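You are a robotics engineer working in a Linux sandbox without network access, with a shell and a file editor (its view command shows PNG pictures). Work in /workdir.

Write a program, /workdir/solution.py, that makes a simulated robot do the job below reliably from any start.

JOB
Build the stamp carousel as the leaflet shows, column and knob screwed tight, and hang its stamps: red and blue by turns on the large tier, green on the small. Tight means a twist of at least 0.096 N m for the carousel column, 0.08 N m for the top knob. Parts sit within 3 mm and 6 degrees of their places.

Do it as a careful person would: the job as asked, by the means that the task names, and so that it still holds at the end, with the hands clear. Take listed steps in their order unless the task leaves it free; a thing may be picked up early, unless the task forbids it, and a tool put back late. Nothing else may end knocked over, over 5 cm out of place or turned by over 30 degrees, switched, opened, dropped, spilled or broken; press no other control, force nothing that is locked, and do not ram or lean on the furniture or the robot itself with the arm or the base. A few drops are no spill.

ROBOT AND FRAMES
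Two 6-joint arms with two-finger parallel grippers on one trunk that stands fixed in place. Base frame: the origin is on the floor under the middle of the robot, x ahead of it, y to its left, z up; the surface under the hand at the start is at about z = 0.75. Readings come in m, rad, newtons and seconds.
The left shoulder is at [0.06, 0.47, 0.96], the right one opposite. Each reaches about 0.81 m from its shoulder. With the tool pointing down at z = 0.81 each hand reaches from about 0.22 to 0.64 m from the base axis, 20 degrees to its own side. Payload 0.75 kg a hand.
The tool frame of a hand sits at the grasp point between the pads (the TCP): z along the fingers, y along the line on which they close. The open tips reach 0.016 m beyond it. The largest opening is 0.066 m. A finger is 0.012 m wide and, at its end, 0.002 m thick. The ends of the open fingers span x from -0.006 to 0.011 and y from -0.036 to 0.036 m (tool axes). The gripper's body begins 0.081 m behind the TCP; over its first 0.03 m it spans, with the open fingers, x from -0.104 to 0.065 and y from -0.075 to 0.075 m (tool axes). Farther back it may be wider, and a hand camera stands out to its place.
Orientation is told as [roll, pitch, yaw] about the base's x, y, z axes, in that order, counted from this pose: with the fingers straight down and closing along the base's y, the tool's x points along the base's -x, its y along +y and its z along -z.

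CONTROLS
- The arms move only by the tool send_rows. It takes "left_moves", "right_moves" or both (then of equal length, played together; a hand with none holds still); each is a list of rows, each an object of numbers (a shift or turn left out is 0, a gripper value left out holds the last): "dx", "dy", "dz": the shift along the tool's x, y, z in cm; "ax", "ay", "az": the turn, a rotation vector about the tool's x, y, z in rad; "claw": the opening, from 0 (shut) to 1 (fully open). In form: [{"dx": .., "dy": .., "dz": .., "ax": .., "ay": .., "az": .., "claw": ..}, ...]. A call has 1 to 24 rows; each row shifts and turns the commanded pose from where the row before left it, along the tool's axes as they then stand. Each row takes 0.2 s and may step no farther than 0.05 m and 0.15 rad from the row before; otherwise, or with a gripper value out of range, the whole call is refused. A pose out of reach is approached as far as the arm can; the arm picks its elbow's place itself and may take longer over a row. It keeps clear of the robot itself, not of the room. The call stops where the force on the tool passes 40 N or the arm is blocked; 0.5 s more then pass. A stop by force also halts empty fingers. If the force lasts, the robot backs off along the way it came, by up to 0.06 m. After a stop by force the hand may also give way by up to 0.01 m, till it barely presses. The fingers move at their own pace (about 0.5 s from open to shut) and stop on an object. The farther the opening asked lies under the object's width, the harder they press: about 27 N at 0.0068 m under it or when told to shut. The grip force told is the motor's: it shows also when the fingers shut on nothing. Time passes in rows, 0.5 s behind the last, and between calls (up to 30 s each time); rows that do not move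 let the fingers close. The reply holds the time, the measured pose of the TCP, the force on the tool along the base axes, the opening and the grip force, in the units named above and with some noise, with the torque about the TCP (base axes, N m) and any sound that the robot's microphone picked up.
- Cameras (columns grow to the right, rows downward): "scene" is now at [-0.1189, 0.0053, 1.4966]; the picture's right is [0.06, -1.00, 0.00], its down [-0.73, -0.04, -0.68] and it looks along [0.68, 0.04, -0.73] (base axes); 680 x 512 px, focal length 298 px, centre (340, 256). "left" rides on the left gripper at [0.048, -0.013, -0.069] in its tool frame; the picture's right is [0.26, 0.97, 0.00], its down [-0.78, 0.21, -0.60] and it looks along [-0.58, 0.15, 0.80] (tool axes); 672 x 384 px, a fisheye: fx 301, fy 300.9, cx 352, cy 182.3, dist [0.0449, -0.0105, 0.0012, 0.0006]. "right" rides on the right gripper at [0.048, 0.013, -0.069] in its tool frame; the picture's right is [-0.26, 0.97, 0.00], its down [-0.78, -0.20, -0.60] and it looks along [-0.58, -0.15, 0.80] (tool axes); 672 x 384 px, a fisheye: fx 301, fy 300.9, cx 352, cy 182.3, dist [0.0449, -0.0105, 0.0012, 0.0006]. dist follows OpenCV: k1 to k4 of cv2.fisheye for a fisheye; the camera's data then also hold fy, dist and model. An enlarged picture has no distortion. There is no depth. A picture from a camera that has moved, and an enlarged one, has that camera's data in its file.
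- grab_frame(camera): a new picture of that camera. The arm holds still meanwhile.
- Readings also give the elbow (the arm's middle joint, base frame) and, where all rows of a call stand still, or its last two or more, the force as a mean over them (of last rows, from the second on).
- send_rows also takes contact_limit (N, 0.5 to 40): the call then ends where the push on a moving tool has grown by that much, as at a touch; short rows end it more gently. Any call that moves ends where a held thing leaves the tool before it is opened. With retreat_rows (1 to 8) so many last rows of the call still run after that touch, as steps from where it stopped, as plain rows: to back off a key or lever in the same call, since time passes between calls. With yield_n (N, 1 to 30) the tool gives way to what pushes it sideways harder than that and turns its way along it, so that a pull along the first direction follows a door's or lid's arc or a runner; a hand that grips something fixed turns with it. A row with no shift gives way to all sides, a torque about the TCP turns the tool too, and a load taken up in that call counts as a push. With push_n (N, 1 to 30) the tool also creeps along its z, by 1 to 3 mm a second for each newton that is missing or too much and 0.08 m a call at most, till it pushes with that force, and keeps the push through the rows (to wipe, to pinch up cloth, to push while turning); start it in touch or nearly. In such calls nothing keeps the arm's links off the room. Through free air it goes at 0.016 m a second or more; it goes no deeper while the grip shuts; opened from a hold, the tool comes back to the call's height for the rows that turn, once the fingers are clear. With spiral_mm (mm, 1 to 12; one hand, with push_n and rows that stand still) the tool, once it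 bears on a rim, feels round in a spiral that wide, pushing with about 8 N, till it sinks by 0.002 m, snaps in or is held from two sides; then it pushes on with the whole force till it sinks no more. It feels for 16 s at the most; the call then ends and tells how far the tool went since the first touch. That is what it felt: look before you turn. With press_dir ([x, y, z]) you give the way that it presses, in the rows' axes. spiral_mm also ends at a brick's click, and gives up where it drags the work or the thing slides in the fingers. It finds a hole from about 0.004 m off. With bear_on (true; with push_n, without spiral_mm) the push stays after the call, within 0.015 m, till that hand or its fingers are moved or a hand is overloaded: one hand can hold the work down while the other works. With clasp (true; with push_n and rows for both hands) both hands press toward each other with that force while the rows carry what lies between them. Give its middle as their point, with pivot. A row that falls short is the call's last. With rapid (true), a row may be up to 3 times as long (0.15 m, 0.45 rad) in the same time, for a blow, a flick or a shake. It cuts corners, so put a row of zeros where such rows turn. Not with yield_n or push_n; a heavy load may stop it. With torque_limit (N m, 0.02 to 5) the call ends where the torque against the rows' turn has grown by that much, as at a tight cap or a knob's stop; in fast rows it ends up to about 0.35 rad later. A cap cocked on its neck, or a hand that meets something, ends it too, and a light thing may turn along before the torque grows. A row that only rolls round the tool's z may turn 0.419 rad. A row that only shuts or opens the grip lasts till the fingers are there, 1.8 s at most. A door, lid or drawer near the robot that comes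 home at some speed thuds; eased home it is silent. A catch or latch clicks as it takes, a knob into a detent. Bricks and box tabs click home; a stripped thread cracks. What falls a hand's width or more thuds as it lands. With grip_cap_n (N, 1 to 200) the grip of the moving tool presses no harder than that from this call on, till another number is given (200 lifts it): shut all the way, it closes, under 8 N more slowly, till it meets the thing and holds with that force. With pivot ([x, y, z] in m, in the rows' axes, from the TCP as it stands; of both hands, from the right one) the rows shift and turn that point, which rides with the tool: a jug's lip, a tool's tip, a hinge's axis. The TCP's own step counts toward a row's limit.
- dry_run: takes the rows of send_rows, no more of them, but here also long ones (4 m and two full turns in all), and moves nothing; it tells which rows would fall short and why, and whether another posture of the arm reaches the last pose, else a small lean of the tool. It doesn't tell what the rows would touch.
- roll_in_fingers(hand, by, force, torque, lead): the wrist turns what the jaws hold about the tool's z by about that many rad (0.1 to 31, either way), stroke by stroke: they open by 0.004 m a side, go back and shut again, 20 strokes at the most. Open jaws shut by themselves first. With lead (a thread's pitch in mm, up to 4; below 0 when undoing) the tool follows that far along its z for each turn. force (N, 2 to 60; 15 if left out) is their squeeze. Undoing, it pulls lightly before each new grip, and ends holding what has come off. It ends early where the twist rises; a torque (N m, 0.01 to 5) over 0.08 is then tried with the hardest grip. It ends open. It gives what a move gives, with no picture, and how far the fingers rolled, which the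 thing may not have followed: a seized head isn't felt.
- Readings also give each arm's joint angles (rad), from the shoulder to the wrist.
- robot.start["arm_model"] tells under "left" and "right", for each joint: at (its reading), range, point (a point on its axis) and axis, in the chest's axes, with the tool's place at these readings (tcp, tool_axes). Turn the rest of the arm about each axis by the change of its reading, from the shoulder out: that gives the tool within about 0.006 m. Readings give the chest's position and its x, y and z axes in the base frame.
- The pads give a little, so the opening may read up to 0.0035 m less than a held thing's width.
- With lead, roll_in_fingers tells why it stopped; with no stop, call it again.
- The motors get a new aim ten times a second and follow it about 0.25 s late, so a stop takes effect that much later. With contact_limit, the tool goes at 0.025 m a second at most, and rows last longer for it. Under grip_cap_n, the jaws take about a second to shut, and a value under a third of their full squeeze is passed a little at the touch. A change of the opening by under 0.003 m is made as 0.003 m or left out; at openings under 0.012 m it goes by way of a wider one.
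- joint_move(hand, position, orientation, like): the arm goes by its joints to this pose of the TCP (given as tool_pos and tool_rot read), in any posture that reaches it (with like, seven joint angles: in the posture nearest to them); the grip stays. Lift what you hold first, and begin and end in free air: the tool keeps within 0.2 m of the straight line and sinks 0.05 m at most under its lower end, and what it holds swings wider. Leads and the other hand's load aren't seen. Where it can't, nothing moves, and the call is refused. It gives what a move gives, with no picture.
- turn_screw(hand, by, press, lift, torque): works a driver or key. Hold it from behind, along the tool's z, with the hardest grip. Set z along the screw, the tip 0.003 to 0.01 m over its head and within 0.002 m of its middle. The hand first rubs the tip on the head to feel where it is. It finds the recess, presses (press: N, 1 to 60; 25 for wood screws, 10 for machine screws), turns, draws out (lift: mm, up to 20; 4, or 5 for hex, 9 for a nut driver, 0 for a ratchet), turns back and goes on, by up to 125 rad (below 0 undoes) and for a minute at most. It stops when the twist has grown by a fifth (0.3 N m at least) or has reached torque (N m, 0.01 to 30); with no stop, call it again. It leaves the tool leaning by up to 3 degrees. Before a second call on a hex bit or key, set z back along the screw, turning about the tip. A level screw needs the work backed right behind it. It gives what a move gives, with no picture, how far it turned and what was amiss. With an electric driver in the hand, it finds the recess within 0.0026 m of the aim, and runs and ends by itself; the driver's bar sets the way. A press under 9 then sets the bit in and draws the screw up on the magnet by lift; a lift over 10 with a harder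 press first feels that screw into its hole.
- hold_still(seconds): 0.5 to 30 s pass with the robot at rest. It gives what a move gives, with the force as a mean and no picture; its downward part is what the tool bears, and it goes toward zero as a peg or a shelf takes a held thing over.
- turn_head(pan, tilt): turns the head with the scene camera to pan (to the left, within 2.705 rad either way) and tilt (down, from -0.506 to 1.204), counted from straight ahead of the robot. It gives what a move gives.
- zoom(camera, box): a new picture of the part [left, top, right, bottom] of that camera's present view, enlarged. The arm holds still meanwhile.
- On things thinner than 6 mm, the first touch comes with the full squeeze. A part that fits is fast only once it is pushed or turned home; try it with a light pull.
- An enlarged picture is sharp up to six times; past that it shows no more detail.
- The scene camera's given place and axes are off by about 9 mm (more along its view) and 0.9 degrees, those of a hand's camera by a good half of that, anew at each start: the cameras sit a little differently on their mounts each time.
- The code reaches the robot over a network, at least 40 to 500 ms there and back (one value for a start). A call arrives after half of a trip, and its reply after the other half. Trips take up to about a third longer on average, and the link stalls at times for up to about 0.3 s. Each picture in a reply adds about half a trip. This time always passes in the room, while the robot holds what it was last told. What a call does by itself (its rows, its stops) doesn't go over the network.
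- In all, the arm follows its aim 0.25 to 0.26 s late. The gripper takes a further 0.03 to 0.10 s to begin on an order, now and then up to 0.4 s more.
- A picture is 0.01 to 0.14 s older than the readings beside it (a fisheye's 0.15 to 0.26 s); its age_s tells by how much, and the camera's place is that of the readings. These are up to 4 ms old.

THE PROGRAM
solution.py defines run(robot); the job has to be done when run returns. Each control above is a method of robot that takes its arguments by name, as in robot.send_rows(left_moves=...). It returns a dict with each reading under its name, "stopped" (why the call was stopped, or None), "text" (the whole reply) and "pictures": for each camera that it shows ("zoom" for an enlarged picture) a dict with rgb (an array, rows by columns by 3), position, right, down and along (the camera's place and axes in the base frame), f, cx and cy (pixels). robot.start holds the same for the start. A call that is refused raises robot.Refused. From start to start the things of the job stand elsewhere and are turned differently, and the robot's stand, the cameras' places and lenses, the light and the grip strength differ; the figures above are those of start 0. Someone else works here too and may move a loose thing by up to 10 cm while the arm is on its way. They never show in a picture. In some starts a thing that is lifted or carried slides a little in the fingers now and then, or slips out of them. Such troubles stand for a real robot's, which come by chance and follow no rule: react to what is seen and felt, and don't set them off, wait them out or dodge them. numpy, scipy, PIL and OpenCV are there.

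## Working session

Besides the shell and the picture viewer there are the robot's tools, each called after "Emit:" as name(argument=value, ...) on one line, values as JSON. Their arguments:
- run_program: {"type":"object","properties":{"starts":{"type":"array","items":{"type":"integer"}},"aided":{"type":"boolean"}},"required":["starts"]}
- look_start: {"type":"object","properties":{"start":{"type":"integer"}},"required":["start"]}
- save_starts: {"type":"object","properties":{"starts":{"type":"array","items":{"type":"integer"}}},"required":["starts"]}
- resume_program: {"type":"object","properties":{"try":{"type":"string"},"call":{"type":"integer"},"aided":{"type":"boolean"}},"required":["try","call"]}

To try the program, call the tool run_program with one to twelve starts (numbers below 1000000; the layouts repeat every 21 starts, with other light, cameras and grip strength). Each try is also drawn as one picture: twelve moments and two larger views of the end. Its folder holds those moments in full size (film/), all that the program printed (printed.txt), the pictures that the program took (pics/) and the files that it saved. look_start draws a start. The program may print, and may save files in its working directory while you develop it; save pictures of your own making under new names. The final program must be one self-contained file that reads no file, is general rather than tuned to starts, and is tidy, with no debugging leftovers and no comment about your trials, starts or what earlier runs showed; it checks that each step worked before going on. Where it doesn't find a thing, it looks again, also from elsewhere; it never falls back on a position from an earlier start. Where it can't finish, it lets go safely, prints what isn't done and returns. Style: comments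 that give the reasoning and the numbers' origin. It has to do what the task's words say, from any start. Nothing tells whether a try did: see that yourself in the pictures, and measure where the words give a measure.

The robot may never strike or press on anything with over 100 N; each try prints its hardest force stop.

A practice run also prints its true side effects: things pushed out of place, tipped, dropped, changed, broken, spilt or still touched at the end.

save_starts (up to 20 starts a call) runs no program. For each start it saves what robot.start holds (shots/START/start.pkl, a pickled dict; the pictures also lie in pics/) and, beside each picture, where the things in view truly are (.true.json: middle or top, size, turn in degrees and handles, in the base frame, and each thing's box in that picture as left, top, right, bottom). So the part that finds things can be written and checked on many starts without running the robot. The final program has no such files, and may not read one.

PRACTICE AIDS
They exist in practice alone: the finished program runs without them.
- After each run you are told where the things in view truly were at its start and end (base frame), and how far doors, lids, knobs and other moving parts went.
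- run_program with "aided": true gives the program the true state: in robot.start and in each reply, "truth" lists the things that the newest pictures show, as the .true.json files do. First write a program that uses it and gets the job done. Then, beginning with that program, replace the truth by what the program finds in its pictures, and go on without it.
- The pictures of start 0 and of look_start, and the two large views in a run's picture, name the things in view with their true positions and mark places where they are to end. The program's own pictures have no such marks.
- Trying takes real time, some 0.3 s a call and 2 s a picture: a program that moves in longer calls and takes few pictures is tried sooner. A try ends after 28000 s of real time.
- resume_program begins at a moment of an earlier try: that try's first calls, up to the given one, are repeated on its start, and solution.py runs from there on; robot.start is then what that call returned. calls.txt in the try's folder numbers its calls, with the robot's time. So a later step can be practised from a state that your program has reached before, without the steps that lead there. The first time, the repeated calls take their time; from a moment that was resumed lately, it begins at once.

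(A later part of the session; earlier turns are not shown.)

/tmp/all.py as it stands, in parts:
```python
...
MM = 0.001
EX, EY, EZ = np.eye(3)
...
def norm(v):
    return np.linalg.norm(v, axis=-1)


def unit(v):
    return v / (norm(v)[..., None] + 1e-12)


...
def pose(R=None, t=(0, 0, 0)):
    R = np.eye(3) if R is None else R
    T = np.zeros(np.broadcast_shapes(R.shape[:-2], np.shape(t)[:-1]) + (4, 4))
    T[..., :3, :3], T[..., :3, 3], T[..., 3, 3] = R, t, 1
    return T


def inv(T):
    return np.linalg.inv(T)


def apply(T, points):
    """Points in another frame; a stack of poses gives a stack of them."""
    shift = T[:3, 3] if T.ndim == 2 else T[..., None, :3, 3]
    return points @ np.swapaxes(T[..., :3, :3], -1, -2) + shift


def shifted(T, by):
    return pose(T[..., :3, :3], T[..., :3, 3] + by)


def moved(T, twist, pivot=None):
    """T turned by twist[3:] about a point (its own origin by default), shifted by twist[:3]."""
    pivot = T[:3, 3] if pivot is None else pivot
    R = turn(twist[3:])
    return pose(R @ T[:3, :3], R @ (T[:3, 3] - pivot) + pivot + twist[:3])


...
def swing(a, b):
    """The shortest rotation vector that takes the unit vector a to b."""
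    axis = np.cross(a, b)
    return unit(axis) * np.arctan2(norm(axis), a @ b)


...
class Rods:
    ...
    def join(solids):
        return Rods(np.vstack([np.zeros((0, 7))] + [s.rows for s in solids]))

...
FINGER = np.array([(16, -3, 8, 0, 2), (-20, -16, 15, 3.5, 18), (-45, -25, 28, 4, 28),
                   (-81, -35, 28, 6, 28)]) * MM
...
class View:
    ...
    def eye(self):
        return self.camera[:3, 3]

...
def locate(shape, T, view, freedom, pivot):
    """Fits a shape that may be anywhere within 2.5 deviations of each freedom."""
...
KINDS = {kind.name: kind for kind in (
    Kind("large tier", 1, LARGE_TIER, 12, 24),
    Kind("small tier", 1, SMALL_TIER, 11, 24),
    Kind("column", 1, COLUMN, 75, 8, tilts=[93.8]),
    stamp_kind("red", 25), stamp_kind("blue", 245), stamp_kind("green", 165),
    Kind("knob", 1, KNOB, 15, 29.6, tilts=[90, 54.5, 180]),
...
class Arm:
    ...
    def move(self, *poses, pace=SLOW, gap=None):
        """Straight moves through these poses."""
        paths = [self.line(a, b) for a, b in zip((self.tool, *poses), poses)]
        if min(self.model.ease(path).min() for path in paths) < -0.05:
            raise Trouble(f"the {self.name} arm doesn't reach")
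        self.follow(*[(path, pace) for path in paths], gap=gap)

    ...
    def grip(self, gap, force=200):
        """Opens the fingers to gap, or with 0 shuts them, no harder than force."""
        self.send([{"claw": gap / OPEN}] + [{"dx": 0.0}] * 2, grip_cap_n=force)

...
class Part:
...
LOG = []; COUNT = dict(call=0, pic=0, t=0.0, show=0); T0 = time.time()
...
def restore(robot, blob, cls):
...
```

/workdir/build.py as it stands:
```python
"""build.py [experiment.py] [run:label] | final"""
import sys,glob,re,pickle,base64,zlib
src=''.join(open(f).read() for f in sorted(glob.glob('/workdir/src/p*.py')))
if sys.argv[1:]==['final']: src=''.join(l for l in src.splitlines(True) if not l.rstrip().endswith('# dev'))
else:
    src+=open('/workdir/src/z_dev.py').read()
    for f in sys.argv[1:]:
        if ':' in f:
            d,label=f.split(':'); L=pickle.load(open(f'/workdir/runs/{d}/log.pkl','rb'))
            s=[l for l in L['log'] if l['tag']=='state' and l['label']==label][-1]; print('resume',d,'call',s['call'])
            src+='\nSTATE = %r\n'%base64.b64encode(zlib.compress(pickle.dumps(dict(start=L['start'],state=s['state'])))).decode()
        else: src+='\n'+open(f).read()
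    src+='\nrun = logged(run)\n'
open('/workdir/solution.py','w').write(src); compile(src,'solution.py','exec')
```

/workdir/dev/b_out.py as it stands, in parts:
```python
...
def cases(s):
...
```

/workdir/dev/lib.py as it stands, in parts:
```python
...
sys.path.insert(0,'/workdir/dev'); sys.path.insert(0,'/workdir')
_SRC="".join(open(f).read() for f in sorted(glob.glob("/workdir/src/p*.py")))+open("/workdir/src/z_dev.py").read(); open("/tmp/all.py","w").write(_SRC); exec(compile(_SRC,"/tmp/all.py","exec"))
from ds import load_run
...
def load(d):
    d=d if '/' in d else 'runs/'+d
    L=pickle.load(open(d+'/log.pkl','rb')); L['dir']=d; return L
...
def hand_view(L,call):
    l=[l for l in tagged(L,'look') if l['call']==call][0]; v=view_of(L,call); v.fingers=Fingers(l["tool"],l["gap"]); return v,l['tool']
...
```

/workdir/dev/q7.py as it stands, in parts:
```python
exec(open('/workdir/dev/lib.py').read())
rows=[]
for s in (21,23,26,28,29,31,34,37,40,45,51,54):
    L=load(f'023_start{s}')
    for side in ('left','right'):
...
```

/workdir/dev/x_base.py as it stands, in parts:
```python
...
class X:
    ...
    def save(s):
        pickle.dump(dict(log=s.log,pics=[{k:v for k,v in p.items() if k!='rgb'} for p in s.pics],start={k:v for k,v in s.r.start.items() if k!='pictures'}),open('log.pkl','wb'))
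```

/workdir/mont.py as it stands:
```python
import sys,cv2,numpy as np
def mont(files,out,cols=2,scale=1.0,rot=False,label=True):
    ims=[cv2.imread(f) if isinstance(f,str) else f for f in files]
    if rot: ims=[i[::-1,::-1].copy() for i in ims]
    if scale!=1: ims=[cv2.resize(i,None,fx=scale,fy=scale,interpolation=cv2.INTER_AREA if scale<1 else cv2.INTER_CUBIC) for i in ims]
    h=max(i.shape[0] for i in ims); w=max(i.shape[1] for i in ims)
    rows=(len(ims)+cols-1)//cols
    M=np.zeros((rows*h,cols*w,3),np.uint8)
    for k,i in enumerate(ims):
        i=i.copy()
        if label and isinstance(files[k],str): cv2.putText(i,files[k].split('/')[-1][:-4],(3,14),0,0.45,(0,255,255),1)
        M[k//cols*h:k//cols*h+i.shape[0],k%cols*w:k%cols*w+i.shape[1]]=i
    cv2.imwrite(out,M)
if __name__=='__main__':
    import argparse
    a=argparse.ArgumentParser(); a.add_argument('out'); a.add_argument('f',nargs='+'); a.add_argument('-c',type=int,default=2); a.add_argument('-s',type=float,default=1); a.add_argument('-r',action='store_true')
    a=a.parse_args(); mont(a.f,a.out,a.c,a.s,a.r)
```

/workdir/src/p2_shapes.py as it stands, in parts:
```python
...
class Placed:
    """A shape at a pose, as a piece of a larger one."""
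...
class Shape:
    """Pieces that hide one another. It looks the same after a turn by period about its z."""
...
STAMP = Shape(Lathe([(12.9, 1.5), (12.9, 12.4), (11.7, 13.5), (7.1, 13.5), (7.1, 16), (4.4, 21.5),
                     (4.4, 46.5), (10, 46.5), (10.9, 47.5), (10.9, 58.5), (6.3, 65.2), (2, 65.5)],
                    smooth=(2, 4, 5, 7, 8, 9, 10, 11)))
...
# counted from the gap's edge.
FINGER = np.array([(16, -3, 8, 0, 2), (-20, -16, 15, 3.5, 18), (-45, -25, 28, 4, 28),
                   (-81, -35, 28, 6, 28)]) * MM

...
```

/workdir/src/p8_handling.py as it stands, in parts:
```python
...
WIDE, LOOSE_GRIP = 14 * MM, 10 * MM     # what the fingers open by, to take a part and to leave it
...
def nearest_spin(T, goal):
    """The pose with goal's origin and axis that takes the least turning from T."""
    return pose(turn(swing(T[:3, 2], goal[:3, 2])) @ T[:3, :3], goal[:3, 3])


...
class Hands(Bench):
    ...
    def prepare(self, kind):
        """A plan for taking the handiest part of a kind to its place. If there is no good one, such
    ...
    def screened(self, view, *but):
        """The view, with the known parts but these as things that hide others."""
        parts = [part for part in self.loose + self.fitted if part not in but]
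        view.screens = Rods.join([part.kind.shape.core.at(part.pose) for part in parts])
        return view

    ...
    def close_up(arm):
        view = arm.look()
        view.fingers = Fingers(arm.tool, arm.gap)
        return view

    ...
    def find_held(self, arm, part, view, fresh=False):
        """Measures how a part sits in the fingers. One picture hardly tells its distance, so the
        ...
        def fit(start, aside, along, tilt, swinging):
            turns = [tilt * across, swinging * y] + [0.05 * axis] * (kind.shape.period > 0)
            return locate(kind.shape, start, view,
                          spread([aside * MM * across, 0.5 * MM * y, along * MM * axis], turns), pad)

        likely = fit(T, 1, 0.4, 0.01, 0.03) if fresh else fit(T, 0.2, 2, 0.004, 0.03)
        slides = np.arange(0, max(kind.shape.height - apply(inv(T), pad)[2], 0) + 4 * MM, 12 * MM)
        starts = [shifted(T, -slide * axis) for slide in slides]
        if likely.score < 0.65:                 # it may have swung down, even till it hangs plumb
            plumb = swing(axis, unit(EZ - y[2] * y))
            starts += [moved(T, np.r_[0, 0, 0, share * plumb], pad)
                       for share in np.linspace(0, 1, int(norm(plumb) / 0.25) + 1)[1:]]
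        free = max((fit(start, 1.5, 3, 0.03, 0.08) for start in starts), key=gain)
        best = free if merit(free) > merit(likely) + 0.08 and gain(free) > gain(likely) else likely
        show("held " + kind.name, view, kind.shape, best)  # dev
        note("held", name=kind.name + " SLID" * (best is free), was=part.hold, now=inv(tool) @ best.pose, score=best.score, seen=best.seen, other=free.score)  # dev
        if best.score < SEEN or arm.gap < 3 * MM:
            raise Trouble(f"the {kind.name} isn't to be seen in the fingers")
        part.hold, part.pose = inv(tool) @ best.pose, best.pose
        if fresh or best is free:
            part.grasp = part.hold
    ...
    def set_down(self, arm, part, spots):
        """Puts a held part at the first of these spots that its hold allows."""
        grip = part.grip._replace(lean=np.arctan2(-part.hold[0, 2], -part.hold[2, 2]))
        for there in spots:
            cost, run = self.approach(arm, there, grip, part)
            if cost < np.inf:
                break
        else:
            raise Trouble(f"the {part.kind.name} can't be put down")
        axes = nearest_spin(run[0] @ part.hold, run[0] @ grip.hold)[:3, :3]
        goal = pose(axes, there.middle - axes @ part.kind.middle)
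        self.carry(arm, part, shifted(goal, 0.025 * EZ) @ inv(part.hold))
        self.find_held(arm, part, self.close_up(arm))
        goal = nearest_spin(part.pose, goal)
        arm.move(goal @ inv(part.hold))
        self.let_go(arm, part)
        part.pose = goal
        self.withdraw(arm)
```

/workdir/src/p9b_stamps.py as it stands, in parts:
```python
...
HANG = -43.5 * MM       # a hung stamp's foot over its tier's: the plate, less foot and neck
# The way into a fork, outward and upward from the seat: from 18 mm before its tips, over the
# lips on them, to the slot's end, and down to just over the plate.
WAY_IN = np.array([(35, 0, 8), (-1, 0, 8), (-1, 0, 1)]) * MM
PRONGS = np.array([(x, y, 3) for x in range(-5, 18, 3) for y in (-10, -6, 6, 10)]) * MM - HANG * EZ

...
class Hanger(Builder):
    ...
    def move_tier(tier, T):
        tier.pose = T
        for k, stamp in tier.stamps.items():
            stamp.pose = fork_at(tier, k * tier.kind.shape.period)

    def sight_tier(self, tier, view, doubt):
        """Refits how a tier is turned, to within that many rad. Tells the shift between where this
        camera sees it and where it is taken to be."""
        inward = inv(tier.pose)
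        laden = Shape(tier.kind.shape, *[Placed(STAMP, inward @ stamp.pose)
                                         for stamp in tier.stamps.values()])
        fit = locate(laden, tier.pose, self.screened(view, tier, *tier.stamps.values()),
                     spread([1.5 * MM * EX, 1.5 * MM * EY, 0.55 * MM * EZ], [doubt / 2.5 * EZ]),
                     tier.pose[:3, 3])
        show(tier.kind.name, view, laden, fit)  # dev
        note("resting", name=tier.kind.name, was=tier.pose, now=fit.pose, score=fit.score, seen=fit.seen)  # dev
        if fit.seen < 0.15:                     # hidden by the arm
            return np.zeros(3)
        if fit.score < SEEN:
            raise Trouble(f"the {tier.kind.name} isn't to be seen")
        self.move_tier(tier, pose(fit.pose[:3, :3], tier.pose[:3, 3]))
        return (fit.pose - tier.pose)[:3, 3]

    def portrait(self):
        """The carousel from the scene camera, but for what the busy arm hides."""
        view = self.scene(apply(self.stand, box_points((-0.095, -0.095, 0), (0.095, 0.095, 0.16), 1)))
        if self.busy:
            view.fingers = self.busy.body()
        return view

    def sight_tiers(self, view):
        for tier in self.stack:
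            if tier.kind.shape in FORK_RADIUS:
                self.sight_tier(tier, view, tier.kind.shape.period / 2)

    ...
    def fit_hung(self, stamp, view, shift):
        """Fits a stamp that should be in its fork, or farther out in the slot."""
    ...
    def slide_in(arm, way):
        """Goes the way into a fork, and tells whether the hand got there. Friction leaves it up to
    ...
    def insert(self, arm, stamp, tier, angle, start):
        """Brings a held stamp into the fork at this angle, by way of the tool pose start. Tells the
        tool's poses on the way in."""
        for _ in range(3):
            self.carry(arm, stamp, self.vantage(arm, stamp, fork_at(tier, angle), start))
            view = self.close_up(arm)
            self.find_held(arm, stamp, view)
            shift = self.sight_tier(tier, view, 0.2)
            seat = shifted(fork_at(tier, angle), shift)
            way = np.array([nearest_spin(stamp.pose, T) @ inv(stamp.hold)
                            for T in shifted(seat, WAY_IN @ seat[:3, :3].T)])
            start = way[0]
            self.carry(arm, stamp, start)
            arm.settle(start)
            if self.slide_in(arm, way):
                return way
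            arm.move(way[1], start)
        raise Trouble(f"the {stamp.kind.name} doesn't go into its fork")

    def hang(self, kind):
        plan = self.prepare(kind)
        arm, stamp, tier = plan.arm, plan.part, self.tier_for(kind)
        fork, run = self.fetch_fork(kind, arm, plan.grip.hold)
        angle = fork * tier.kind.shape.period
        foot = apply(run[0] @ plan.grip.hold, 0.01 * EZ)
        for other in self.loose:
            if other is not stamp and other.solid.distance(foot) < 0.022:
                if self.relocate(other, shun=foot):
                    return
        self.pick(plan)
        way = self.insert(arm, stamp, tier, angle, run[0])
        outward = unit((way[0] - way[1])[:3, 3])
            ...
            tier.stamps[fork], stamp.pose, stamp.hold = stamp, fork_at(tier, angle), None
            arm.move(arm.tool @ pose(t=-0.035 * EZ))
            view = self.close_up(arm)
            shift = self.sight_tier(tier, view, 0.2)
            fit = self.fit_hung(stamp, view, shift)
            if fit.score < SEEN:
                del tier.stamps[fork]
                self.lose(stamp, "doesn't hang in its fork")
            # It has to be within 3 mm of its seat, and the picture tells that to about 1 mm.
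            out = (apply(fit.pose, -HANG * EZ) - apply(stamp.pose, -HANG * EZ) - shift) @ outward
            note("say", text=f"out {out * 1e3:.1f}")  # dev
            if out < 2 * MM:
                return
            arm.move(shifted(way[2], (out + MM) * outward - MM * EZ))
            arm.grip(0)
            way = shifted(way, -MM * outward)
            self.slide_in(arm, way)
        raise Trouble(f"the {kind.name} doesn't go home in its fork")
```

View /tmp/a.png

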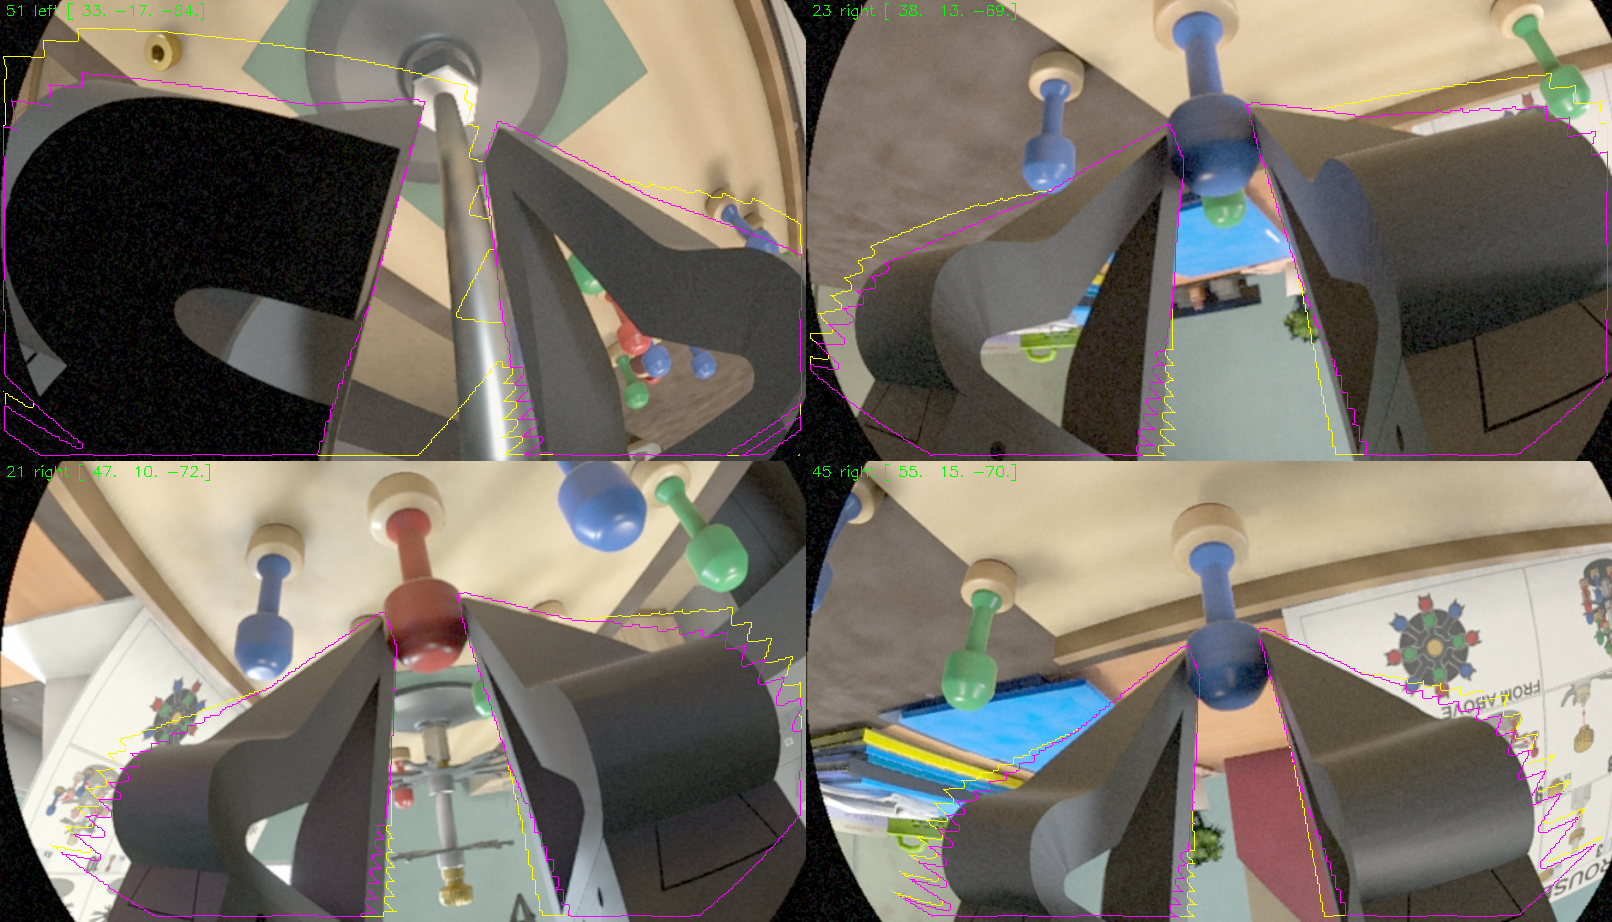

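```bash
cd /workdir && python3 dev/r.py 023_start28 638 672 | cut -c1-170 | grep -v "resting [bg]" | head -24; cp /tmp/a.png /tmp/a28.png; echo; python3 dev/r.py 023_start34 276 392 | cut -c1-150 | grep -E "TROUBLE|found|gone|held|gripped|plan|reloc|lookout"; echo;  python3 dev/r.py 023_start21 226 262 | cut -c1-150 | grep -E "TROUBLE|found|gone|held|gripped|plan|reloc|lookout"
```

```text
c638 t1420 resting red stamp 0.83 0.67 grip [ -86.  -316.    55.7] d [0.4 0.4 0.2] rot [0. 0. 0.]
c640 t1424 gripped red stamp gap 20.5 miss [ 0.8 -0.7 -0. ]
c642 t1426 held red stamp 0.77 0.92 grip [ 1.  -0.3 10.9] d [ 0.4 -0.3 -0.6] rot [-0.4  0.3  0.2]
c645 t1438 held red stamp SLID 0.46 0.92 grip [ 0.8 -0.3 10.7] d [-0.3 -0.1 -0.2] rot [  2.1 -12.3  -1.1]
c645 t1438 TROUBLE Trouble("the red stamp isn't to be seen in the fingers")['step', 'hang', 'insert', 'find_held']
c648 t1452 held red stamp SLID 0.38 0.91 grip [ 0.2 -0.5 12.7] d [-0.8 -0.3  1.8] rot [ -2.4 -12.    1.3]
c655 t1461 board 0.81 at [-0.1  0.2 -0.1]
c655 t1461 found red stamp [  45. -276.   12.] 0.77 lying
c656 t1461 stack 0.80 0.61 [-8.8  2.2 -0.3]
c656 t1461 resting large tier 0.67 0.93 grip [-8.7  2.5 81.9] d [-0.1  0.4 -0.1] rot [-0.  -0.  -0.8]
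c656 t1461 resting small tier 0.80 0.92 grip [ -8.9   2.2 150. ] d [-0.3  0.1 -0. ] rot [-0.   0.   0.2]
c656 t1461 resting large tier 0.67 0.93 grip [-8.7  2.5 81.9] d [-0.1  0.4 -0.1] rot [0. 0. 0.]
c656 t1461 resting red stamp 0.62 0.97 grip [ 57.4 -23.5  81.9] d [ 1.  -0.4  0. ] rot [ 0.1 -0.6 -0. ]
c656 t1461 resting red stamp 0.83 1.00 grip [16.9 69.1 81.7] d [ 0.   1.4 -0.2] rot [ 0.1 -0.1 -0. ]
c656 t1461 resting red stamp 0.91 1.00 grip [-73.4  28.3  82. ] d [0.5 0.2 0.1] rot [0.1 0.  0. ]
c656 t1461 resting large tier 0.67 0.93 grip [-8.8  2.5 81.9] d [-0.2  0.4 -0.1] rot [0. 0. 0.]
c656 t1461 resting small tier 0.79 0.92 grip [ -8.9   2.2 150. ] d [-0.3  0.1 -0. ] rot [ 0. -0. -0.]
c656 t1461 STATE stock656
c656 t1461 plan red stamp right 4.1 lean 60
c656 t1461 fork 4 aside -0.04 cost 0.89
c659 t1481 resting red stamp 0.82 1.00 grip [  25.9 -262.5   10.9] d [-0.1  1.4 -0.1] rot [ 0.   0.  -0.8]
c661 t1486 gripped red stamp gap 20.5 miss [-0.3 -0.3 -0.4]
c663 t1487 held red stamp 0.80 0.77 grip [-0.4 -0.6 14.5] d [-0.3 -0.6  1.1] rot [-0.1  3.4  0.2]
c666 t1503 held red stamp 0.80 0.78 grip [ 0.4 -0.7 14.9] d [ 0.7 -0.1  0.4] rot [ 0.  -2.4 -0.1]

c277 t615 plan small tier left 1.1 lean 10
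c281 t623 gripped small tier gap 23.2 miss [-0.2  1.1  0.2]
c282 t625 TROUBLE Trouble('the left arm was stopped on its way')['step', 'build', 'thread', 'pick', 'move', 'follow']
c289 t633 found small tier [ 81. 139.   8.] 0.83 
c290 t633 plan small tier left 1.2 lean 20
c297 t655 gripped small tier gap 23.2 miss [-0.2  0.1 -0.9]
c299 t657 held small tier 0.73 0.51 grip [ 2.7  0.3 11.2] d [ 0.7  0.3 -0.6] rot [-0.1 -0.2 -0.2]
c301 t660 held small tier 0.72 0.51 grip [ 2.6  0.3 11. ] d [-0.   0.  -0.2] rot [ 0.  -0.5  0.1]
c303 t666 held small tier 0.74 0.49 grip [ 3.5  0.3 13.5] d [0.9 0.  2.5] rot [1.5 0.8 4.2]
c305 t668 held small tier 0.73 0.49 grip [ 3.5  0.3 13.4] d [ 0.  -0.  -0.1] rot [-0.   0.2  0.2]
c319 t687 plan bush left 1.5 lean 20
c323 t698 gripped bush gap 17.6 miss [-0.2  0.9 -0.3]
c325 t700 held bush 0.84 0.74 grip [ 2.7  0.4 12.3] d [-0.2  0.4 -0.1] rot [ 0.  -0.6 -0. ]
c327 t706 held bush 0.84 0.74 grip [ 2.7  0.4 12.3] d [0. 0. 0.] rot [ 0.   1.6 -0. ]
c329 t708 held bush 0.85 0.73 grip [ 2.7  0.4 12.4] d [ 0.  -0.1  0.1] rot [-0.  -0.3  0. ]
c350 t742 plan knob left 2.5 lean 20
c356 t753 gripped knob gap 29.4 miss [ 0.8 -0.7  1.2]
c358 t755 held knob 0.87 0.98 grip [ 0.4  0.2 10. ] d [ 0.2  0.2 -0.2] rot [-0.1 -0.   0. ]
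c359 t758 TROUBLE Trouble('the left arm was stopped on its way')['step', 'build', 'catch_thread', 'line_up', 'carry', 'travel', 'follow']
c365 t764 found knob [  6. 177.  11.] 0.90 
c366 t764 plan knob left 2.6 lean 10
c371 t780 gripped knob gap 28.8 miss [ 0.9 -0.8  0.5]
c372 t781 TROUBLE Trouble('the left arm was stopped on its way')['step', 'build', 'catch_thread', 'pick', 'move', 'follow']
c378 t788 found knob [  5. 179.  11.] 0.90 
c379 t788 plan knob left 2.9 lean 30
c385 t804 gripped knob gap 29.3 miss [ 0.  -0.3 -0.3]
c387 t806 held knob 0.87 0.97 grip [ 1.4  0.2 11. ] d [-0.   0.2 -0.4] rot [ 0.1 -0.4 -0. ]
c390 t817 held knob 0.79 0.99 grip [ 1.4  0.3 10.9] d [ 0.   0.1 -0.1] rot [ 0.  -0.1 -0. ]
c392 t819 held knob 0.84 0.98 grip [ 1.4  0.3 10.9] d [-0. -0.  0.] rot [ 0.   0.1 -0. ]

c227 t525 plan large tier left 1.9 lean 30
c231 t556 gripped large tier gap 22.6 miss [-1.1 -0.  -0.7]
c232 t558 TROUBLE Trouble('the left arm was stopped on its way')['step', 'build', 'thread', 'pick', 'move', 'follow']
c238 t564 gone knob [-95. 130.  11.] 0.38
c238 t564 found large tier [-28. 250.  10.] 0.91 
c238 t564 found knob [-93. 135.  11.] 0.91 
c239 t564 plan large tier left 2.2 lean 20
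c243 t602 gripped large tier gap 22.6 miss [ 0.4 -0.3  0.2]
c245 t603 held large tier 0.62 0.49 grip [2.8 0.4 9.9] d [ 1.   0.4 -0.7] rot [-2.6 -0.3 -7. ]
c247 t613 held large tier 0.64 0.51 grip [ 4.8  0.3 15.4] d [ 2.  -0.1  5.5] rot [ 0.1 -0.4  0.3]
c249 t616 held large tier 0.62 0.51 grip [ 4.7  0.4 15.3] d [-0.   0.1 -0.1] rot [-0.  -0.4  0. ]
```

View /tmp/a28.png

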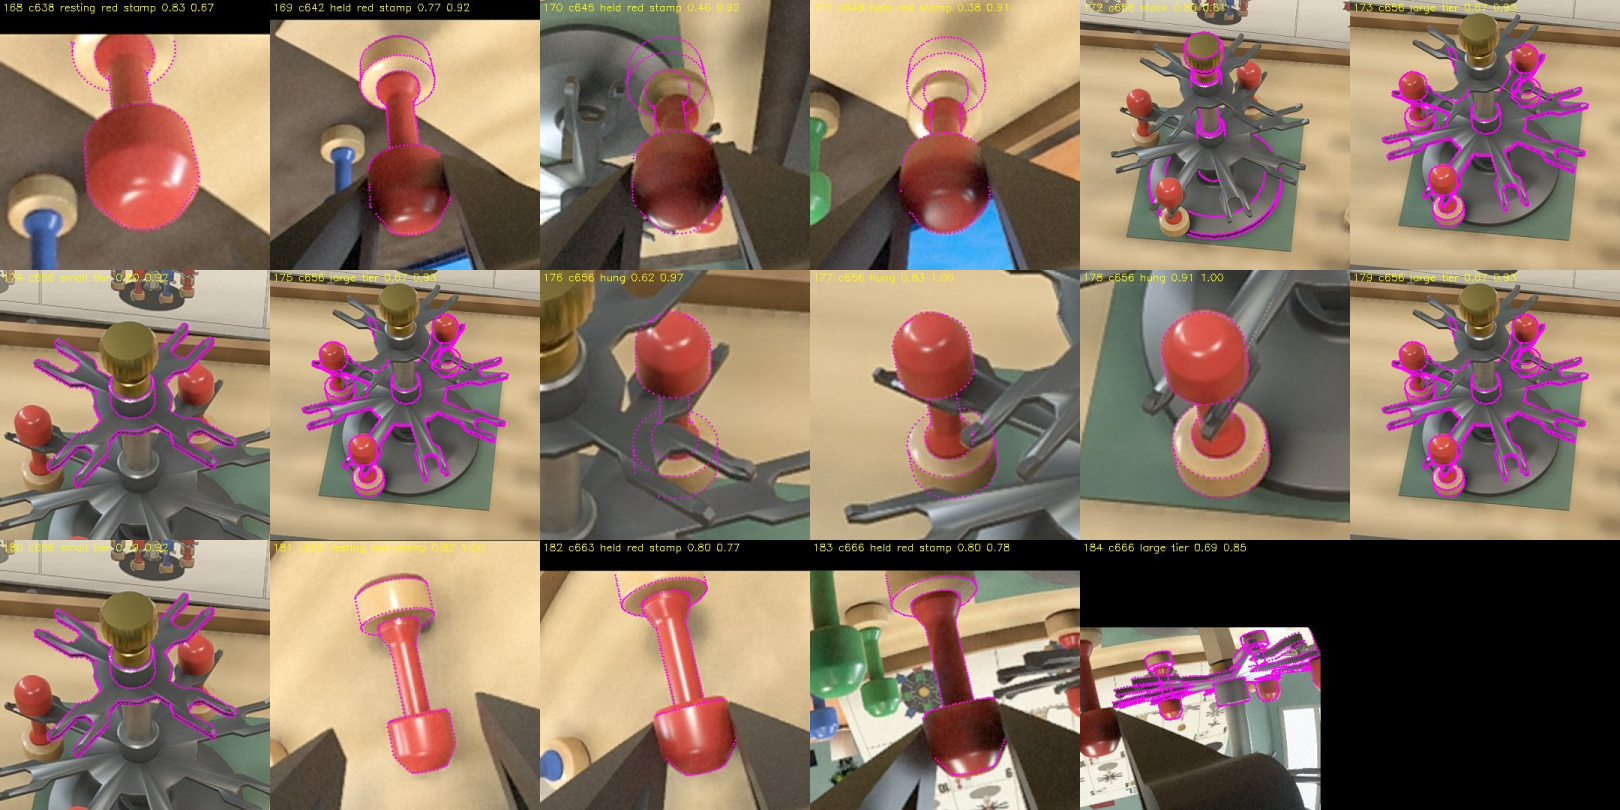

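```bash
cd /workdir && cp -r src /tmp/src_023 && cp -r src dev/src_023 && python3 - <<'E'
def sub(p,old,new):
    p='src/'+p; s=open(p).read(); assert s.count(old)==1,(p,old,s.count(old)); open(p,'w').write(s.replace(old,new))
sub('p2_shapes.py',"""(-45, -25, 28, 4, 28),
                   (-81, -35, 28, 6, 28)]) * MM""","""(-45, -25, 25, 7.5, 28),
                   (-81, -35, 28, 12, 28)]) * MM""")
sub('p9b_stamps.py','''    def sight_tier(self, tier, view, doubt):
        """Refits how a tier is turned, to within that many rad. Tells the shift between where this
        camera sees it and where it is taken to be."""
        inward = inv(tier.pose)
        laden = Shape(tier.kind.shape, *[Placed(STAMP, inward @ stamp.pose)
                                         for stamp in tier.stamps.values()])
        fit = locate(laden, tier.pose, self.screened(view, tier, *tier.stamps.values()),
''','''    def sight_tier(self, tier, view, doubt, *but):
        """Refits how a tier is turned, to within that many rad, by its forks and its stamps but
        these. Tells the shift between where this camera sees it and where it is taken to be."""
        stamps = [stamp for stamp in tier.stamps.values() if stamp not in but]
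        laden = Shape(tier.kind.shape, *[Placed(STAMP, inv(tier.pose) @ stamp.pose) for stamp in stamps])
        fit = locate(laden, tier.pose, self.screened(view, tier, *stamps),
''')
sub('p9b_stamps.py','''# lips on them, to the slot's end, and down to just over the plate.
WAY_IN = np.array([(35, 0, 8), (-1, 0, 8), (-1, 0, 1)]) * MM
''','''# lips on them, lightly against the slot's end, and down to just over the plate.
WAY_IN = np.array([(35, 0, 8), (-1.5, 0, 8), (-1.5, 0, 1)]) * MM
''')
sub('p9b_stamps.py','''    def hang(self, kind):
        plan = self.prepare(kind)
''','''    def hang(self, kind):
        if self.fitted == self.stack:           # screwing the knob on may have turned the tiers
            self.sight_tiers(self.portrait())
        plan = self.prepare(kind)
''')
sub('p9b_stamps.py','''        for _ in range(3):
            arm.grip(kind.width + LOOSE_GRIP)
''','''        # It has to be within 3 mm of its seat, and the picture tells that to about 0.7 mm. One that
        # is farther out is gripped again and brought in; each time, a little more is let pass.
        for most in np.array([1.5, 2, 2.5]) * MM:
            arm.grip(kind.width + LOOSE_GRIP)
''')
sub('p9b_stamps.py','''            shift = self.sight_tier(tier, view, 0.2)
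            fit = self.fit_hung(stamp, view, shift)
''','''            shift = self.sight_tier(tier, view, 0.2, stamp)
            fit = self.fit_hung(stamp, view, shift)
''')
sub('p9b_stamps.py','''            # It has to be within 3 mm of its seat, and the picture tells that to about 1 mm.
''','')
sub('p9b_stamps.py','''            if out < 2 * MM:
                return
            arm.move(shifted(way[2], (out + MM) * outward - MM * EZ))
            arm.grip(0)
            way = shifted(way, -MM * outward)
            self.slide_in(arm, way)
''','''            if out < most:
                return
            arm.move(shifted(way[2], (out - WAY_IN[2, 0]) * outward - WAY_IN[2, 2] * EZ))
            arm.grip(0)
            way = shifted(way, -0.5 * MM * outward)
            self.slide_in(arm, way)
''')
sub('p8_handling.py','''        if likely.score < 0.65:                 # it may have swung down, even till it hangs plumb
            plumb = swing(axis, unit(EZ - y[2] * y))
            starts += [moved(T, np.r_[0, 0, 0, share * plumb], pad)
                       for share in np.linspace(0, 1, int(norm(plumb) / 0.25) + 1)[1:]]
''','''        if likely.score < 0.65:                 # it may have swung, even till it hangs plumb
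            plumb = swing(axis, unit(EZ - y[2] * y)) @ y
            starts += [moved(T, np.r_[0, 0, 0, angle * y], pad)
                       for angle in np.arange(min(plumb, -0.75), max(plumb, 0.75) + 0.1, 0.25)]
''')
sub('p8_handling.py','''        self.find_held(arm, part, self.close_up(arm))
        goal = nearest_spin(part.pose, goal)
''','''        with suppress(Trouble):                 # even unseen, it is better lowered than let fall
            self.find_held(arm, part, self.close_up(arm))
        goal = nearest_spin(part.pose, goal)
''')
E
cat > dev/b_out2.py <<'E'
import sys; _a=sys.argv; sys.argv=['x']; exec(open('/workdir/dev/b_out.py').read()); sys.argv=_a
rows=[]
for s in map(int,sys.argv[2:]):
    for L,b,lv,k,e,old,r1,r0,h in cases(s):
        tier=b.stack[lv]; stamp=tier.stamps[k]; v,_=hand_view(L,r1['call']); b.move_tier(tier,r1['was']); LOG.clear()
        try: sh=b.sight_tier(tier,v,.2,stamp)
        except Trouble: sh=np.zeros(3)
        t=[l for l in LOG if l['tag']=='resting'][-1]; g=b.fit_hung(stamp,v,sh)
        rows.append([s,r1['call'],lv,e,old,(apply(g.pose,-HANG*EZ)-apply(stamp.pose,-HANG*EZ)-sh)@stamp.pose[:3,0]*1e3,t['score'],t['seen'],r1['score'],g.score])
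np.save(sys.argv[1],np.array(rows))
E
(timeout 570 python3 dev/b_out2.py /tmp/p1.npy 21 23 26 28 29 31 > /tmp/o1.txt 2>&1 &); timeout 570 python3 dev/b_out2.py /tmp/p2.npy 34 37 40 45 51 54; sleep 12; cat /tmp/o1.txt; python3 - <<'E'
import numpy as np
np.set_printoptions(precision=2,suppress=True,linewidth=200)
R=np.vstack([np.load('/tmp/p1.npy'),np.load('/tmp/p2.npy')]); d=R[:,5]-R[:,3]
print('diff',d.mean(),d.std(),'reseats',(R[:,5]>1.5).sum(),'of',len(R)); print('score',np.sort(R[:,6])[:10],'old',np.sort(R[:,8])[:6],'seen',np.sort(R[:,7])[:6],'hung',np.sort(R[:,9])[:4])
print(R[(R[:,5]>1.4)|(R[:,3]>1.5)|(R[:,6]<.53)])
E
```

```text
diff -0.08267173623523687 0.7026917779355001 reseats 5 of 144
score [0.56 0.57 0.58 0.59 0.6  0.6  0.62 0.62 0.63 0.63] old [0.59 0.59 0.6  0.6  0.61 0.62] seen [0.38 0.4  0.42 0.43 0.44 0.45] hung [0.7  0.73 0.75 0.76]
[[ 23.   671.     2.     1.84   0.1    0.49   0.73   0.71   0.74   0.92]
 [ 29.   640.     2.     0.13  -0.1    1.8    0.68   0.54   0.62   0.79]
 [ 29.   699.     2.     0.31   0.1    2.36   0.74   0.47   0.67   0.91]
 [ 29.   820.     4.     2.41   0.5    3.17   0.75   0.62   0.65   0.87]
 [ 34.   744.     2.     2.49   1.7    2.55   0.73   0.4    0.66   0.88]
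 [ 37.   573.     2.     1.61   0.2    1.68   0.67   0.54   0.69   0.88]
 [ 37.   716.     2.     1.96  -0.3    0.85   0.63   0.5    0.64   0.88]
 [ 37.   740.     2.     2.04   0.9    1.1    0.7    0.5    0.69   0.89]
 [ 37.   793.     4.    -1.22   0.3    1.47   0.71   0.63   0.6    0.73]
 [ 51.   864.     4.     1.92   0.8    1.46   0.69   0.58   0.62   0.84]]
```

```bash
cd /workdir && (timeout 560 python3 dev/b_held.py 023_start51 023_start23 023_start40 023_start21 023_start34 023_start31 > /tmp/h1.txt 2>&1 &); timeout 560 python3 dev/b_held.py 023_start28 023_start26 023_start29 023_start37 023_start45 023_start54 2>&1 | cut -c1-170; sleep 30; cut -c1-170 /tmp/h1.txt
```

```text
023_start28 645 later red stamp SLID 0.46 -> red stamp SLID 0.83 rot 15 d 1.9 | vs was rot 28 the red stamp has swung in the fingers
023_start28 648 later red stamp SLID 0.38 -> red stamp SLID 0.83 rot 16 d 2.7 | vs was rot 27 
023_start28 6 checked
023_start26 6 checked
023_start29 89 later column 0.68 -> column SLID 0.71 rot 1 d 1.8 | vs was rot 0 
023_start29 91 later column 0.67 -> column SLID 0.69 rot 1 d 1.4 | vs was rot 1 
023_start29 16 checked
023_start37 3 checked
023_start45 1 checked
023_start54 4 checked
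023_start51 95 fresh column 0.65 -> column 0.65 rot 2 d 0.4 | vs was rot 2 
023_start51 97 later column 0.54 -> column 0.65 rot 0 d 1.6 | vs was rot 0 
023_start51 99 later column 0.62 -> column 0.66 rot 1 d 5.3 | vs was rot 0 
023_start51 219 fresh bush SLID 0.81 -> bush 0.84 rot 1 d 1.2 | vs was rot 0 
023_start51 273 fresh sleeve 0.39 -> sleeve 0.62 rot 2 d 1.8 | vs was rot 1 
023_start51 294 later sleeve 0.00 -> sleeve 0.67 rot 0 d 1.4 | vs was rot 0 
023_start51 11 checked
023_start23 4 checked
023_start40 4 checked
023_start21 74 fresh column 0.69 -> column 0.68 rot 1 d 0.8 | vs was rot 1 
023_start21 91 later column 0.68 -> column 0.64 rot 1 d 0.9 | vs was rot 0 
023_start21 93 later column 0.63 -> column 0.65 rot 1 d 1.6 | vs was rot 0 
023_start21 12 checked
023_start34 2 checked
023_start31 60 later column 0.66 -> column SLID 0.69 rot 1 d 4.2 | vs was rot 1 
023_start31 62 later column 0.59 -> column 0.60 rot 2 d 4.4 | vs was rot 1 
023_start31 9 checked
```

```bash
cd /workdir && cat > dev/q8.py <<'E'
"""held-column fits, source dir given"""
import sys
exec(open('/workdir/dev/lib.py').read().replace('/workdir/src/p*',sys.argv[1]+'/p*').replace('/tmp/all.py','/tmp/all%d.py'%len(sys.argv[1])))
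np.set_printoptions(precision=1,suppress=True)
for s in (21,23,26,28,29,31,34,37,40,45,51,54):
    L=load(f'023_start{s}'); out=[]; b=None
    for l in L['log']:
        if l['tag']=='state':
            class R: pass
            b=restore(R(),copy.deepcopy(dict(start=L['start'],state=l['state'])),Job)
        if l['tag']=='gripped' and l['name']=='column':
            p=Part(KINDS['column'],np.eye(4)); p.grasp=p.hold=g0=l['hold']; fresh=True
        if l['tag']=='held' and l['name'].startswith('column'):
            v,tool=hand_view(L,l['call'])
            class A: pass
            a=A(); a.tool=tool; a.gap=v.fingers.gap; b2=copy.copy(b); b2.loose=[q for q in b.loose if q.kind is not p.kind]; LOG.clear()
            try: b2.find_held(a,p,v,fresh)
            except Trouble as x: out.append(str(x))
            m=[x for x in LOG if x['tag']=='held'][-1]; fresh=False
            out.append(f"{m['score']:.2f}/{m['seen']:.2f}{'S' if 'SLID' in m['name'] else ' '}{(m['now']-g0)[:3,3]*1e3}")
    print(s,' '.join(out))
E
(python3 dev/q8.py /workdir/dev/src_023 > /tmp/c_old.txt 2>&1 &); python3 dev/q8.py /workdir/src > /tmp/c_new.txt 2>&1; sleep 5; paste -d'\n' /tmp/c_old.txt /tmp/c_new.txt | cut -c1-200
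```

```text
21 0.69/0.73 [0.4 0.2 0.2] 0.67/0.73 [-1.1  0.8  2.7] 0.60/0.72 [-1.9  0.8  4.2] 0.68/0.73 [-0.9  0.8  2.7] 0.63/0.71 [0.  0.4 1.1]
21 0.68/0.87 [0.1 0.3 0.2] 0.67/0.87 [-0.4  0.7  1.5] 0.63/0.85 [0.3 0.4 0.1] 0.65/0.85 [0.1 0.4 0.2] 0.67/0.87 [0.1 0.4 0.2]
23 0.77/0.86 [-0.3 -0.3  0.4] 0.75/0.86 [-0.2 -0.1  0.6] 0.77/0.86 [-0.3 -0.   0.6]
23 0.77/0.88 [-0.3 -0.3  0.4] 0.76/0.88 [-0.2 -0.1  0.6] 0.77/0.88 [-0.3 -0.   0.6]
26 0.70/0.72 [ 0.4  1.1 -0.6] 0.79/0.73 [ 0.4  0.6 -0.2] 0.76/0.73 [-0.3  0.7 -0.3]
26 0.79/0.85 [ 0.6  0.9 -0.6] 0.82/0.86 [ 0.5  0.6 -1.1] 0.82/0.86 [ 0.5  0.5 -0.9]
28 0.71/0.67 [ 0.2  0.8 -0.1] 0.74/0.67 [0.1 0.7 0.2] 0.77/0.67 [ 0.2  0.6 -0.1]
28 0.73/0.75 [-0.1  1.  -0.1] 0.73/0.77 [-0.3  0.8  0.1] 0.75/0.77 [-0.2  0.8 -0.1]
29 0.79/0.70 [ 0.5 -0.   0.3] 0.67/0.69 [0.1 0.  1.6] 0.67/0.72 [ 0.  -0.1  1.6] 0.68/0.69 [ 1.2 -0.4  1.8] 0.67/0.70 [ 1.4 -0.3  1.1]
29 0.80/0.79 [ 0.1 -0.1  0.1] 0.70/0.81 [-0.2 -0.2  1.2] 0.69/0.82 [-0.1 -0.1  1.6] 0.71/0.80 [ 0.9 -0.5  1.1] 0.70/0.80 [ 0.8 -0.3  2.3]
31 0.75/0.69 [-1.8  1.   0.1] 0.66/0.67 [-1.   0.4 -2.8] 0.59/0.67 [-2.   0.6  0.1]
31 0.77/0.85 [-1.2  0.7  0.1] 0.70/0.86 [-1.   0.2  0.3] 0.69/0.85 [-1.   0.2  0.2]
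34 0.73/0.75 [-0.2 -0.4 -0. ] 0.70/0.74 [-0.2 -0.1 -0.2] 0.71/0.74 [-0.1 -0.1 -0.3]
34 0.74/0.87 [-0.3 -0.3 -0.1] 0.73/0.87 [-0.3 -0.1  0.3] 0.74/0.87 [-0.3  0.   0. ]
37 0.86/0.79 [-0.3  0.5 -0.3] 0.78/0.79 [ 0.1  0.3 -1.3] 0.76/0.79 [-0.1  0.4 -0.9]
37 0.87/0.79 [-0.3  0.5 -0.3] 0.78/0.79 [ 0.1  0.3 -1.3] 0.76/0.79 [-0.1  0.4 -0.7]
40 0.83/0.81 [ 0.3 -0.  -0.1] 0.80/0.81 [ 0.8 -0.1 -1.8] 0.80/0.81 [ 0.5 -0.1 -0.1]
40 0.83/0.81 [ 0.3 -0.  -0.1] 0.80/0.81 [ 0.8 -0.1 -1.8] 0.80/0.81 [ 0.5 -0.1 -0.1]
45 0.83/0.83 [-0.2  0.1  0.1] 0.75/0.84 [-0.   0.1  0.1] 0.74/0.84 [-0.1  0.1  0.1]
45 0.82/0.87 [-0.2  0.1  0.1] 0.75/0.87 [0.  0.1 0.1] 0.74/0.87 [-0.1  0.1  0.1]
51 0.65/0.32 [-0.4 -0.2 -0.1] 0.54/0.32 [-0.3 -0.2 -1.4] 0.62/0.31 [ 0.2 -0.3 -6.4]
51 0.65/0.70 [-2.5  0.9 -0.1] 0.62/0.70 [-2.9  1.3  4.1] 0.62/0.71 [-1.5  0.6  0.3]
54 0.83/0.77 [-1.1  0.  -0. ] 0.74/0.77 [-0.7 -0.2  0.3] 0.71/0.77 [-0.6 -0.1 -0.1]
54 0.85/0.88 [-1.1  0.   0.3] 0.76/0.88 [-0.7 -0.2  0.5] 0.74/0.88 [-0.7 -0.1  0.1]
```

```bash
cd /workdir
python3 build.py; (timeout 500 python3 dev/plan_all.py 9 > /tmp/all.txt 2>&1 &); cat > dev/q9.py <<'E'
exec(open('/workdir/dev/lib.py').read())
for d in sys.argv[1:]:
    L=load(d); S=[l['text'] for l in L['log'] if l['tag']=='say']
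    hx=[s for s in S if s.startswith('hex')]; st=[s for s in S if s.startswith('stroke')]
    print(d[4:],'hex',len(hx),' '.join(hx[-1].split('twists')[1].split()[-5:]),'| knob',st[-1].split()[1],[' '.join(x.split('twists')[1].split('idle')[0].split()[-2:]) for x in st[-5:]])
E
python3 dev/q9.py $(cd runs; ls -d 023_*); timeout 400 python3 dev/plan_all.py 14 2>&1 | cut -c1-700; cut -c1-700 /tmp/all.txt
```

```text
start21 hex 1 0.14 0.21 0.19 0.27 0.43] | knob 39.3 ['[0.42]', '[0.46]', '[0.4]', '[0.4]', '[0.42]']
start23 hex 1 0.18 0.17 0.17 0.2 0.32] | knob 36.1 ['-0.02 0.12]', '[0.23]', '[0.24]', '[0.18]', '[0.26]']
start26 hex 1 0.11 0.18 0.2 0.17 0.38] | knob 36.9 ['0.02 0.09]', '[0.04 0.15]', '[0.28]', '[0.24]', '[0.3]']
start28 hex 1 0.17 0.15 0.14 0.13 0.32] | knob 36.1 ['0.01 0.18]', '[0.3]', '[0.3]', '[0.3]', '[0.24]']
start29 hex 1 0.15 0.12 0.09 0.21 0.32] | knob 37.4 ['0.01 0.33]', '[0.36]', '[0.26]', '[0.24]', '[0.25]']
start31 hex 1 0.18 0.19 0.17 0.22 0.41] | knob 36.1 ['[0.36]', '[0.36]', '[0.37]', '[0.35]', '[0.36]']
start34 hex 1 0.16 0.18 0.13 0.19 0.39] | knob 36.7 ['0.09 0.43]', '[0.43]', '[0.39]', '[0.4]', '[0.31]']
start37 hex 1 0.15 0.17 0.18 0.18 0.35] | knob 37.3 ['0.08 0.29]', '[0.3]', '[0.29]', '[0.29]', '[0.34]']
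start40 hex 1 0.15 0.2 0.23 0.18 0.34] | knob 37.7 ['0.01 0.15]', '[0.32]', '[0.31]', '[0.37]', '[0.37]']
start45 hex 1 0.19 0.25 0.2 0.17 0.41] | knob 38.9 ['0.06 0.34]', '[0.39]', '[0.39]', '[0.41]', '[0.44]']
start51 hex 1 0.2 0.22 0.15 0.21 0.43] | knob 37.8 ['0.06 0.12]', '[0.18]', '[0.21]', '[0.17]', '[0.19]']
start54 hex 1 0.18 0.15 0.16 0.28 0.43] | knob 36.1 ['0.01 0.14]', '[0.41]', '[0.39]', '[0.39]', '[0.52]']
Traceback (most recent call last):
  File "/workdir/dev/plan_all.py", line 42, in <module>
    for n in map(int,sys.argv[1:]): play(*layout(n),n)
                                    ~~~~^^^^^^^^^^^^^^
  File "/workdir/dev/plan_all.py", line 32, in play
    LOG.clear(); t=F.t; b.step(); b.tried=[]
                        ~~~~~~^^
  File "/tmp/all.py", line 2619, in step
    return self.hang(kind)
           ~~~~~~~~~^^^^^^
  File "/tmp/all.py", line 2392, in hang
    shift = self.sight_tier(tier, view, 0.2, stamp)
TypeError: <lambda>() takes 4 positional arguments but 5 were given
Traceback (most recent call last):
  File "/workdir/dev/plan_all.py", line 42, in <module>
    for n in map(int,sys.argv[1:]): play(*layout(n),n)
                                    ~~~~^^^^^^^^^^^^^^
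  File "/workdir/dev/plan_all.py", line 32, in play
    LOG.clear(); t=F.t; b.step(); b.tried=[]
                        ~~~~~~^^
  File "/tmp/all.py", line 2619, in step
    return self.hang(kind)
           ~~~~~~~~~^^^^^^
  File "/tmp/all.py", line 2392, in hang
    shift = self.sight_tier(tier, view, 0.2, stamp)
TypeError: <lambda>() takes 4 positional arguments but 5 were given
```

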